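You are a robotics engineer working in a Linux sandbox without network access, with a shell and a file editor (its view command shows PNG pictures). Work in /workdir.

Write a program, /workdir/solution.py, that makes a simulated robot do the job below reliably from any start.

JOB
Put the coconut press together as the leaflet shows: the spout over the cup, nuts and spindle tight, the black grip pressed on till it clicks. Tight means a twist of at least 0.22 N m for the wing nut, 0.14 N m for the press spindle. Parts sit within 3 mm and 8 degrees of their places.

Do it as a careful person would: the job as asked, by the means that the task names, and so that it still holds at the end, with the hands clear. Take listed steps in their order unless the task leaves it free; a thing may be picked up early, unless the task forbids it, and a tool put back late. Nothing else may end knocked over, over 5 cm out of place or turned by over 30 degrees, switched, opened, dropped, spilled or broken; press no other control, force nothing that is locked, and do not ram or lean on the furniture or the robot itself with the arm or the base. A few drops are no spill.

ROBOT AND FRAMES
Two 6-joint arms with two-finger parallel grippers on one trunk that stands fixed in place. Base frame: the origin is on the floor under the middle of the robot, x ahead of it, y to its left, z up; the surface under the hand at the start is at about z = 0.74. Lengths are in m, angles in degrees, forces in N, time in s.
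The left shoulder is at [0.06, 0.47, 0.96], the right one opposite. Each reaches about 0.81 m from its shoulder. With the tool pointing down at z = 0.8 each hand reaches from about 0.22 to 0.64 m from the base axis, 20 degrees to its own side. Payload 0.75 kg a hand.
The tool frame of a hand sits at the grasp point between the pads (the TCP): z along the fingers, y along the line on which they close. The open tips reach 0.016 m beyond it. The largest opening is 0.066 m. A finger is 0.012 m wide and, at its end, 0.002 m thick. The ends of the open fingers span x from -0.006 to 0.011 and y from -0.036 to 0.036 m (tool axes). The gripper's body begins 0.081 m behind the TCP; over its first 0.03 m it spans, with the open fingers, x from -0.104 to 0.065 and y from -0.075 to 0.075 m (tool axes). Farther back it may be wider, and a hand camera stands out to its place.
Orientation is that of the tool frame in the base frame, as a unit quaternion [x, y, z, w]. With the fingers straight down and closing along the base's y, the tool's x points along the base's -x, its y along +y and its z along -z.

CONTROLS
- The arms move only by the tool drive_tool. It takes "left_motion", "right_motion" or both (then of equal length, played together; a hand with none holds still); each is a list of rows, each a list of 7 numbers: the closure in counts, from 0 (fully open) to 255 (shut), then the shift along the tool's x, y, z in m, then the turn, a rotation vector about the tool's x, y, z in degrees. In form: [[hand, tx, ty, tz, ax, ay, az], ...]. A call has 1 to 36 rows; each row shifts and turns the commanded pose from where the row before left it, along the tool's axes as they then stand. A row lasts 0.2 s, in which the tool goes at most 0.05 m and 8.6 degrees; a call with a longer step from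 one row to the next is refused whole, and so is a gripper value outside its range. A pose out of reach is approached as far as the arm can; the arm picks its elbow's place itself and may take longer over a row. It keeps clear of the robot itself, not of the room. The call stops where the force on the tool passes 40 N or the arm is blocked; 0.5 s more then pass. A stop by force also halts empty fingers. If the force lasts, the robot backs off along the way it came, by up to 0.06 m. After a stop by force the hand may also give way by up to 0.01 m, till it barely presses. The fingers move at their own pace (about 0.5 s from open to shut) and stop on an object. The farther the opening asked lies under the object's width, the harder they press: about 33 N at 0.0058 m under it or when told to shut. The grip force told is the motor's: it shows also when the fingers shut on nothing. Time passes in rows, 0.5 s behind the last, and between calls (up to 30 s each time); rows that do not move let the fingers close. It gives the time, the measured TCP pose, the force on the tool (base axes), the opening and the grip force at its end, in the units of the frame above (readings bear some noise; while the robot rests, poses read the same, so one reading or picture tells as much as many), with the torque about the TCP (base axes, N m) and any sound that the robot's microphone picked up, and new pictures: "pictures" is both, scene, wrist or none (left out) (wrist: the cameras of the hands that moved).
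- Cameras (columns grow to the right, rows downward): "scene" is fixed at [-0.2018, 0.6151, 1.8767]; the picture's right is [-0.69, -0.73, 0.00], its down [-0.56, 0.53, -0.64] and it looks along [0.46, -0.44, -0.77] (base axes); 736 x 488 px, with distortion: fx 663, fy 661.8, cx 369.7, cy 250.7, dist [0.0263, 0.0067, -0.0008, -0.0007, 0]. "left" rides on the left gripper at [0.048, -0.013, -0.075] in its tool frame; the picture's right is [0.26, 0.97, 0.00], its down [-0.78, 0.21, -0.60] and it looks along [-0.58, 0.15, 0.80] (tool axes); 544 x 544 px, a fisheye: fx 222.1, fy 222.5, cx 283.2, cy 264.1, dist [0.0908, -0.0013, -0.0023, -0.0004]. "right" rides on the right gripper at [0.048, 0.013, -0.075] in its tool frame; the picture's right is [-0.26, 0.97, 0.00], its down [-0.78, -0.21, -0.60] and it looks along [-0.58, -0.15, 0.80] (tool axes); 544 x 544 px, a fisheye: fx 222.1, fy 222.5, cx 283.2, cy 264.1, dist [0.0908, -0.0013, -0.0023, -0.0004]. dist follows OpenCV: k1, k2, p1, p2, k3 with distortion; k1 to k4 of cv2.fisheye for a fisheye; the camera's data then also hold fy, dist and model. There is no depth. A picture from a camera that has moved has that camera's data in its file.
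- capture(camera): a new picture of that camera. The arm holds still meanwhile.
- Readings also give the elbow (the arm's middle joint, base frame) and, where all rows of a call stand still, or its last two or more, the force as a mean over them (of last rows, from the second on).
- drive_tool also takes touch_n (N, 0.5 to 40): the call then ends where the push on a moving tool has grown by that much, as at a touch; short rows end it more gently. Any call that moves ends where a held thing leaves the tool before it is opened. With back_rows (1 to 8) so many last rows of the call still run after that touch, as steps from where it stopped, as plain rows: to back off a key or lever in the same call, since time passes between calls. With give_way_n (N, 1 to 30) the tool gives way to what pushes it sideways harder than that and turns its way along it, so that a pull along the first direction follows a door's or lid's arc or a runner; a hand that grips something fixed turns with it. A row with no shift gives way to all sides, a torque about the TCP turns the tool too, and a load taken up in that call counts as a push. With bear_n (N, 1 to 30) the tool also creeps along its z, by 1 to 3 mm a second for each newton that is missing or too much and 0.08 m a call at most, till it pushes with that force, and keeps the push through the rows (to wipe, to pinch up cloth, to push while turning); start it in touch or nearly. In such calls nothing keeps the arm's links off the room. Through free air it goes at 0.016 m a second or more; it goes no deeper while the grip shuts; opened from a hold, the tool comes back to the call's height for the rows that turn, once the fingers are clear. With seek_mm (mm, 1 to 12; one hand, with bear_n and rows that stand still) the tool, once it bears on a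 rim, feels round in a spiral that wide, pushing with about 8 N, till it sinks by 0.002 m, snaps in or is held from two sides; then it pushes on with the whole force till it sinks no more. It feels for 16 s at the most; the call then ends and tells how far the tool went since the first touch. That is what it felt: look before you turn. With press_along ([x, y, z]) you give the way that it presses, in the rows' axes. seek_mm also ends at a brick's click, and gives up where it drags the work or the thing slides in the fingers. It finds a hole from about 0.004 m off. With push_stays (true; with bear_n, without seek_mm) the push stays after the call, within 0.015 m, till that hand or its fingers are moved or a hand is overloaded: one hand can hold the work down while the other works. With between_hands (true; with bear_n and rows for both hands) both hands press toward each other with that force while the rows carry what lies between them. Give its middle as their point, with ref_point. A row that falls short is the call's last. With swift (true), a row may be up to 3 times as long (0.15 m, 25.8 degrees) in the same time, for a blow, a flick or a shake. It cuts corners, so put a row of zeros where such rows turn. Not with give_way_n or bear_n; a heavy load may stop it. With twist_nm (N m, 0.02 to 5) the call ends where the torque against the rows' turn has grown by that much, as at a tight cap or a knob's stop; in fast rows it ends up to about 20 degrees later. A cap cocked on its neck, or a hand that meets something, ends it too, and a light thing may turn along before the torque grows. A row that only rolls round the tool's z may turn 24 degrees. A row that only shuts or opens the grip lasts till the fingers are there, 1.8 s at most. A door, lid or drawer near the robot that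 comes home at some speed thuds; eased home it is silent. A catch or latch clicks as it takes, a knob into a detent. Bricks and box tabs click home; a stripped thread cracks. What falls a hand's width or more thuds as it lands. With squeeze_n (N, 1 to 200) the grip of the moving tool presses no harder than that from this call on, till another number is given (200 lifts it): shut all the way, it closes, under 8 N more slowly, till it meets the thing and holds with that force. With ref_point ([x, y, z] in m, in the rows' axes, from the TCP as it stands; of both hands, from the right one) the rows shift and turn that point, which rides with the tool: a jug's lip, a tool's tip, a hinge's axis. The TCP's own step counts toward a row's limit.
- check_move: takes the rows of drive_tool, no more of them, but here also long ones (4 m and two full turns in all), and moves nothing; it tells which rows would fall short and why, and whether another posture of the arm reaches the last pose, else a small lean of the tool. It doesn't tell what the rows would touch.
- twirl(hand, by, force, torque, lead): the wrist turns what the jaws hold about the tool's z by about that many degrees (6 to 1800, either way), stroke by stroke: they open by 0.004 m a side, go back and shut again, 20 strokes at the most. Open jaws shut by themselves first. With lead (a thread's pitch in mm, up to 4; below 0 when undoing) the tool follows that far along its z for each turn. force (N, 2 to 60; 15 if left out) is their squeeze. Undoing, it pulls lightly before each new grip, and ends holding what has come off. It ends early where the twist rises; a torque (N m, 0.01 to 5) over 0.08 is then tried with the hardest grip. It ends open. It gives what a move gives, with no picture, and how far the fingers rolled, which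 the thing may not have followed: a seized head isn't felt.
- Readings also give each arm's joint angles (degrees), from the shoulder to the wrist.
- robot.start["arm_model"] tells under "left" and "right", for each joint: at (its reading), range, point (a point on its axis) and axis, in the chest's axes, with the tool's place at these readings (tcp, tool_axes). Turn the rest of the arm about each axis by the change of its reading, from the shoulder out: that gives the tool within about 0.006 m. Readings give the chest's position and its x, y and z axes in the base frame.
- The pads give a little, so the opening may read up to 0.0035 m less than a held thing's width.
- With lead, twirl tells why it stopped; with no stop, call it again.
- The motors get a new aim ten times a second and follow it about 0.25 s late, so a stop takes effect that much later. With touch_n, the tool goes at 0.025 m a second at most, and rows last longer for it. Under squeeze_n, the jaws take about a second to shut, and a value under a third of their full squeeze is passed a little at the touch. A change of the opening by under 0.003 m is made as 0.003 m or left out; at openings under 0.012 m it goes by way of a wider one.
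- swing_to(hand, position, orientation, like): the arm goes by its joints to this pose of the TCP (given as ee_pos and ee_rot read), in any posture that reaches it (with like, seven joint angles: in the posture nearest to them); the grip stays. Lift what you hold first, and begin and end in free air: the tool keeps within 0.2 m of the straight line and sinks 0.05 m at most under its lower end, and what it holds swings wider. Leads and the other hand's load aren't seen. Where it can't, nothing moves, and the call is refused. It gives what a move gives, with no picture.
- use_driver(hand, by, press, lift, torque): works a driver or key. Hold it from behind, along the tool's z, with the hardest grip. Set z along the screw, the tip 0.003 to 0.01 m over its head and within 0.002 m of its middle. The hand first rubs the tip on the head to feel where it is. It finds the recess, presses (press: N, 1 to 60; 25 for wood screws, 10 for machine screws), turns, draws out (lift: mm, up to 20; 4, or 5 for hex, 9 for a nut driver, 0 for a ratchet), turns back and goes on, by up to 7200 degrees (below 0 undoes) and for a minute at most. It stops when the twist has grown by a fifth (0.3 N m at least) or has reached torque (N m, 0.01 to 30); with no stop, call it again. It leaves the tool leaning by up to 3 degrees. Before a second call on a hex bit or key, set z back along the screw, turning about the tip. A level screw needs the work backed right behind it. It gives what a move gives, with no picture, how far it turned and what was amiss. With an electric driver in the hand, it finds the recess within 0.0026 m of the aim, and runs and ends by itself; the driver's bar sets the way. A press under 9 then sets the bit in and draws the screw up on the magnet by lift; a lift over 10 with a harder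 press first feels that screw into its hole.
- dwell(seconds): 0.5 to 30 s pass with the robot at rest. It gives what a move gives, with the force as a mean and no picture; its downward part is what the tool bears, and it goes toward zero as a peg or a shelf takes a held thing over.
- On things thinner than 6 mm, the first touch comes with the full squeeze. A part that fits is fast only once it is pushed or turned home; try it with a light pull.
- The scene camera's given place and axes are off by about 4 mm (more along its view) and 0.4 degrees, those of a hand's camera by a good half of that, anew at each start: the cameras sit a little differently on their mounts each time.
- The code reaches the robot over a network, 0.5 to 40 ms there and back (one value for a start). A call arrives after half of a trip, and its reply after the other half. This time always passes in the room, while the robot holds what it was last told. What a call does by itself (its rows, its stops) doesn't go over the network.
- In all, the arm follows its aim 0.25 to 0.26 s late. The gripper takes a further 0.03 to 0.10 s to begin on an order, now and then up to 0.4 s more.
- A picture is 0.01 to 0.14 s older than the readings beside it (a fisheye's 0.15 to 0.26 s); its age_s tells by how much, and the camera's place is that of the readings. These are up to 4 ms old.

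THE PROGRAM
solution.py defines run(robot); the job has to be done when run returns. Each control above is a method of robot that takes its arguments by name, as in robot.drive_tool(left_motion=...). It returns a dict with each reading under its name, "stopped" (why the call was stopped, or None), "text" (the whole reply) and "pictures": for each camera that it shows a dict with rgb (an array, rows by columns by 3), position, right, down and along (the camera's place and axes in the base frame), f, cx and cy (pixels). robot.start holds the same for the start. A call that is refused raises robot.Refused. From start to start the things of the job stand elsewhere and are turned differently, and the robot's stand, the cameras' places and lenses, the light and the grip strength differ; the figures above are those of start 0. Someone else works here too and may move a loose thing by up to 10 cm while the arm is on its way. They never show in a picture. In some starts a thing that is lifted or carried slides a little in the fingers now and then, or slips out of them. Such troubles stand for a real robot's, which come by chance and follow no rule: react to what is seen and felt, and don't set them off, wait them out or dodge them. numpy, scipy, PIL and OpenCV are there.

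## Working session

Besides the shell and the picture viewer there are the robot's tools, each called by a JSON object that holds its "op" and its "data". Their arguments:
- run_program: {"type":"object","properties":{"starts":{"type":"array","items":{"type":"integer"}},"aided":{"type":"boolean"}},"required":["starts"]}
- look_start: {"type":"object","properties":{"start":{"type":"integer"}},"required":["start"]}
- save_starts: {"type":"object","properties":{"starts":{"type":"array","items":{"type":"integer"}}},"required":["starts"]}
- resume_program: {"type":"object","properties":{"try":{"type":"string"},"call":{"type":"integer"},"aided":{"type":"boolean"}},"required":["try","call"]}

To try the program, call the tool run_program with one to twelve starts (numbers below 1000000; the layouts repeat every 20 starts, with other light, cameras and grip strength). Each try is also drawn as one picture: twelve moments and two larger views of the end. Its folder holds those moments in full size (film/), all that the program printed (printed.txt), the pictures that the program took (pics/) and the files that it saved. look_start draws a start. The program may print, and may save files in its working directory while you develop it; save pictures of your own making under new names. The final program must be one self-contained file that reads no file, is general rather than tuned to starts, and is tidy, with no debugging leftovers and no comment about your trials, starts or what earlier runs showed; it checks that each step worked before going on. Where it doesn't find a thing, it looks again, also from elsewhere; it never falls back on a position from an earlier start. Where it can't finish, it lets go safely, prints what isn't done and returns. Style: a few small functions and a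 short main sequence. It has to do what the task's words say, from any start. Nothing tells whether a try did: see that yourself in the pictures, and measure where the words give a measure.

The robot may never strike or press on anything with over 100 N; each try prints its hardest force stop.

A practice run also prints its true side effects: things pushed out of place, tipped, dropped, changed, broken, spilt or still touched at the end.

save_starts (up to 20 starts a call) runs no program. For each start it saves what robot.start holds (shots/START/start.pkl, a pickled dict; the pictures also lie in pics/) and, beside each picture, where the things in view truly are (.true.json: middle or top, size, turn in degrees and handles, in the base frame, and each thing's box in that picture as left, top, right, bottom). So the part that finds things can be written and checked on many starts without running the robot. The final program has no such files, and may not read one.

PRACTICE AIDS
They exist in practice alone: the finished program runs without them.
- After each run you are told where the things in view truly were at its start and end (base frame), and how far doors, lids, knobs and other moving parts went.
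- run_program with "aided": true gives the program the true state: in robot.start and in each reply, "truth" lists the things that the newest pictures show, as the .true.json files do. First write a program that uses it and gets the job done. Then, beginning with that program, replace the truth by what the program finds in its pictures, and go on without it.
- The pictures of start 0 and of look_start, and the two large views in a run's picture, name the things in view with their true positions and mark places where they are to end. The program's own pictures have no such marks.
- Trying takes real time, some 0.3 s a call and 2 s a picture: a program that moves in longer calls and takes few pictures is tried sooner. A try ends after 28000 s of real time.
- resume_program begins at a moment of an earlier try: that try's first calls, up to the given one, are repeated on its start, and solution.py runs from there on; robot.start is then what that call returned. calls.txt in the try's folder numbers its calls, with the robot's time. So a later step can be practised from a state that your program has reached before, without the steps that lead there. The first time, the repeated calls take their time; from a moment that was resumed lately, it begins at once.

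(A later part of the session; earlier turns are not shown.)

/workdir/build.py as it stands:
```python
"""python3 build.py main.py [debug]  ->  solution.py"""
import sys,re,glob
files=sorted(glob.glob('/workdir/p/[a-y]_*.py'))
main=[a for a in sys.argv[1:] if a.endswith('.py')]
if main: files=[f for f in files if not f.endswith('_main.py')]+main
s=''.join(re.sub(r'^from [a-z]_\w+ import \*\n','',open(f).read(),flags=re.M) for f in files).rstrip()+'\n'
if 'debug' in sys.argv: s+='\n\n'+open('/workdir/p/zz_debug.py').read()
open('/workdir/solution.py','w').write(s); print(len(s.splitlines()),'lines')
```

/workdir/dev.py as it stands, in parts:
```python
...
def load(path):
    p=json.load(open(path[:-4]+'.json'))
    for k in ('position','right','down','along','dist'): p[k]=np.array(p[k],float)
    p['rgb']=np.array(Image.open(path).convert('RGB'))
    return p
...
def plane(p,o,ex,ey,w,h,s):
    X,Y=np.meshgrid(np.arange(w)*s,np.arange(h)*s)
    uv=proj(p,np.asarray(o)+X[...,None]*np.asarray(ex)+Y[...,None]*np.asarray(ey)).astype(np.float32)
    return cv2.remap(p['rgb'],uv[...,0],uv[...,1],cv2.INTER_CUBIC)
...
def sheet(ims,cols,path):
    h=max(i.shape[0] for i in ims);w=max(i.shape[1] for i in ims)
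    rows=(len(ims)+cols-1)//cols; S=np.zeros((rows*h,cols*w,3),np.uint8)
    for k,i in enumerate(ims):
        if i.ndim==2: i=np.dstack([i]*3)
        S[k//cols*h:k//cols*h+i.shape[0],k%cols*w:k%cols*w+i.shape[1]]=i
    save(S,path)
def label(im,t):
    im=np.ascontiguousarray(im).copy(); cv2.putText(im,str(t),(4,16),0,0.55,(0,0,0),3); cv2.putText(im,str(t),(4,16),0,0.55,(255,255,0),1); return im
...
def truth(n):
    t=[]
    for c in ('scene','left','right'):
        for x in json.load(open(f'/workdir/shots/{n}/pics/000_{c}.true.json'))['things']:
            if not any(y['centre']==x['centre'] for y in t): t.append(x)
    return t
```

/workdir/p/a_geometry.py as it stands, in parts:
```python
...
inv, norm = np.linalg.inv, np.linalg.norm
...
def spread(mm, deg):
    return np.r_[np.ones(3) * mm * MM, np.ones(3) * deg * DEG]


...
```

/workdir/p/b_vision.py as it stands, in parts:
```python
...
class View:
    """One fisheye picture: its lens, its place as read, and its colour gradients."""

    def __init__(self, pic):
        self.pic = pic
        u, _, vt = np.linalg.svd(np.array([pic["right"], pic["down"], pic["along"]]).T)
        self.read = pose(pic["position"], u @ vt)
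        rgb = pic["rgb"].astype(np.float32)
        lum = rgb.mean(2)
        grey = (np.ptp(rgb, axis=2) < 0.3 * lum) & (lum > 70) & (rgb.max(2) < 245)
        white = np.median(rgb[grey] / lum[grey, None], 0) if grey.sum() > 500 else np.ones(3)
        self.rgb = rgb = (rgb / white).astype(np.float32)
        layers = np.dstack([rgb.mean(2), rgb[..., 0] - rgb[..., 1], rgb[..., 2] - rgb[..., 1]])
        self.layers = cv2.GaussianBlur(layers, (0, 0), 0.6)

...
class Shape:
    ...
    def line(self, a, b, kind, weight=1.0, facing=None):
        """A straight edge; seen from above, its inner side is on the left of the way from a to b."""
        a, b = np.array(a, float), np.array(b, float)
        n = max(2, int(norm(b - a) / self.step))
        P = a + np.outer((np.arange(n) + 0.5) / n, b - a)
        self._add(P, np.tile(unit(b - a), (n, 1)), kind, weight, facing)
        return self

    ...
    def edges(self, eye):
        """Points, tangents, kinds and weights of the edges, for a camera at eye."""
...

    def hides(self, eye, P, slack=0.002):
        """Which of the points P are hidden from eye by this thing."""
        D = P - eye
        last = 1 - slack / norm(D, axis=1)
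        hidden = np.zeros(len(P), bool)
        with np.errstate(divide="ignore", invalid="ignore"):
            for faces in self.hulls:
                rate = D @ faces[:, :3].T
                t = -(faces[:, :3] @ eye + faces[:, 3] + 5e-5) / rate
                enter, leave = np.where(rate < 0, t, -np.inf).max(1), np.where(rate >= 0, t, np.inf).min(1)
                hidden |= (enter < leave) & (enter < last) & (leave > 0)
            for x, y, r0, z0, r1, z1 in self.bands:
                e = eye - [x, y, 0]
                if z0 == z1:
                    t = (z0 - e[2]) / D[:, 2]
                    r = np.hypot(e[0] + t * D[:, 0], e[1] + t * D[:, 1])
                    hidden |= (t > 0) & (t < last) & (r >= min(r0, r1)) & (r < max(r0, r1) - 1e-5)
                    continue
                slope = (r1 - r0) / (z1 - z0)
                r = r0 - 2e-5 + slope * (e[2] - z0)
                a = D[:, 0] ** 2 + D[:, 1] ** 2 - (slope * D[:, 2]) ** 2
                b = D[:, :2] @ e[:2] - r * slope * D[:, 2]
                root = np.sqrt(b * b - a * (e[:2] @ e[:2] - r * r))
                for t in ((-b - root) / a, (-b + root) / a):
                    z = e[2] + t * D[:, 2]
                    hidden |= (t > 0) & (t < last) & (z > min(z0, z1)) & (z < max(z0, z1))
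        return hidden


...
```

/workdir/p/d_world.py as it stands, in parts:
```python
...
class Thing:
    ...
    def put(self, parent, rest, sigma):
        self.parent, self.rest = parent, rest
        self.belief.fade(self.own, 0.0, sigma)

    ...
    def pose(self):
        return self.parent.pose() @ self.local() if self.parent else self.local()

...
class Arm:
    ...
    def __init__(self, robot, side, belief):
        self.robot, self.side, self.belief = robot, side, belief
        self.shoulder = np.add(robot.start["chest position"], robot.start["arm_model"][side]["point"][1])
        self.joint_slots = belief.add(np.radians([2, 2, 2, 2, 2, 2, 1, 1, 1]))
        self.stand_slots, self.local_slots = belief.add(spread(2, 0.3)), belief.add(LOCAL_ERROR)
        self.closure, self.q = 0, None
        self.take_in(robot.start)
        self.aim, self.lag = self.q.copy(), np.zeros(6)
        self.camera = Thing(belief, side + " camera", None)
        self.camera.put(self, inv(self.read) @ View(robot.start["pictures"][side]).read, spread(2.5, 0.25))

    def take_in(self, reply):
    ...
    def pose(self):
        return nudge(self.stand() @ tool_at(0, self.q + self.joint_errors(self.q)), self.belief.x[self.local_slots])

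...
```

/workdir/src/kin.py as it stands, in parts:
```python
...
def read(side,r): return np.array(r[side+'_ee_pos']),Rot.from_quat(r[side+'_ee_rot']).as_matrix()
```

View /workdir/tmp/a.png

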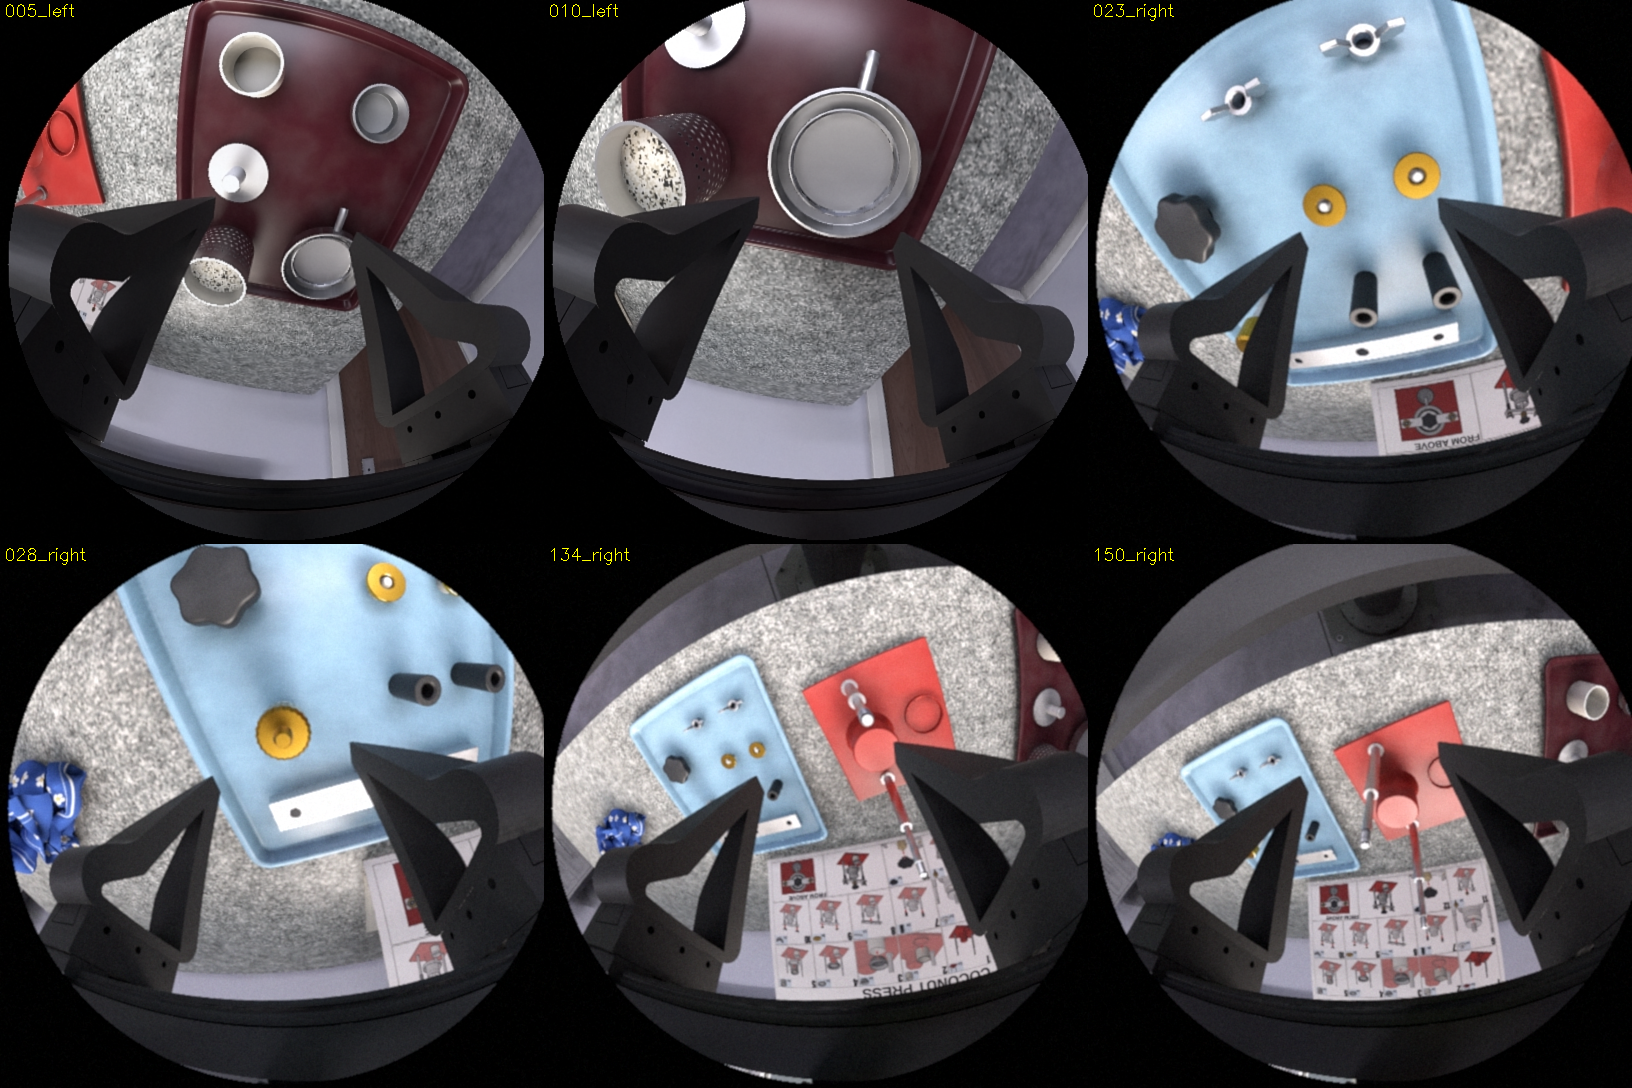

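```bash
cd /workdir
python3 - <<'E'
import re
s=open('/workdir/p/b_vision.py').read()
s=s.replace('''        u, _, vt = np.linalg.svd(np.array([pic["right"], pic["down"], pic["along"]]).T)
        self.read = pose(pic["position"], u @ vt)
''','')
s=s.replace('''"""One fisheye picture: its lens, its place as read, and its colour gradients."""''','''"""One fisheye picture: its lens and its colour layers."""''')
s=s.replace('''    def hides(self, eye, P, slack=0.002):''','''    def skin(self, step=0.01):
        """Points spread over the round solids and along the fixed edges."""
        points = [P[::int(step / self.step)] for P, *_ in self.fixed]
        for x, y, r0, z0, r1, z1 in self.bands:
            for r, z in np.linspace((r0, z0), (r1, z1), int(np.hypot(r1 - r0, z1 - z0) / step) + 2):
                a = np.linspace(0, 2 * np.pi, int(2 * np.pi * r / step) + 4)[1:]
                points.append(np.c_[x + r * np.cos(a), y + r * np.sin(a), z + 0 * a])
        return np.vstack(points)

    def hides(self, eye, P, slack=0.002):''')
open('/workdir/p/b_vision.py','w').write(s)
s=open('/workdir/p/d_world.py').read()
s=s.replace('''        self.camera.put(self, inv(self.read) @ View(robot.start["pictures"][side]).read, spread(2.5, 0.25))
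''','''        pic = robot.start["pictures"][side]
        axes = Rotation.from_matrix(np.array([pic["right"], pic["down"], pic["along"]]).T).as_matrix()
        self.camera.put(self, inv(self.read) @ pose(pic["position"], axes), spread(2.5, 0.25))
''')
open('/workdir/p/d_world.py','w').write(s)
E
python3 - <<'E'
from dev import *
from d_world import *
# leaflet foot line from the scene pictures: brightest large quad
ims=[]
for n in (1,5,8,9,18,4,3,6):
    p=load(f'shots/{n}/pics/000_scene.png')
    im=plane(p,(0.9,0.6,0.74),(0,-1,0),(-1,0,0),400,250,0.003).copy()
    for x in (0.2,0.6,0.65,0.7): cv2.line(im,(0,int((0.9-x)/.003)),(399,int((0.9-x)/.003)),(0,255,0),1)
    for y in (-.4,-.2,0,.2): cv2.line(im,(int((0.6-y)/.003),0),(int((0.6-y)/.003),249),(0,255,255),1)
    ims.append(label(im,n))
sheet(ims,4,'tmp/a.png')
for x in truth(0): print(x['name'],x['size'],x['foot_top_z'])
E
```

```text
press frame [0.2, 0.18, 0.204] [0.74, 0.944]
milk cup [0.049, 0.049, 0.042] [0.743, 0.785]
milk strainer [0.054, 0.054, 0.024] [0.743, 0.767]
drip pan [0.105, 0.131, 0.028] [0.743, 0.771]
press basket [0.073, 0.073, 0.07] [0.743, 0.813]
plunger [0.064, 0.064, 0.038] [0.743, 0.781]
post spacer [0.02, 0.02, 0.04] [0.743, 0.783]
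post spacer [0.02, 0.02, 0.04] [0.743, 0.783]
cross bar [0.188, 0.03, 0.014] [0.743, 0.757]
thick washer [0.027, 0.027, 0.004] [0.755, 0.759]
thick washer [0.027, 0.027, 0.004] [0.755, 0.759]
wing nut [0.04, 0.018, 0.022] [0.743, 0.765]
wing nut [0.04, 0.018, 0.022] [0.743, 0.765]
press spindle [0.03, 0.03, 0.06] [0.746, 0.806]
star grip [0.05, 0.05, 0.029] [0.743, 0.772]
fittings tray [0.27, 0.34, 0.031] [0.74, 0.771]
```

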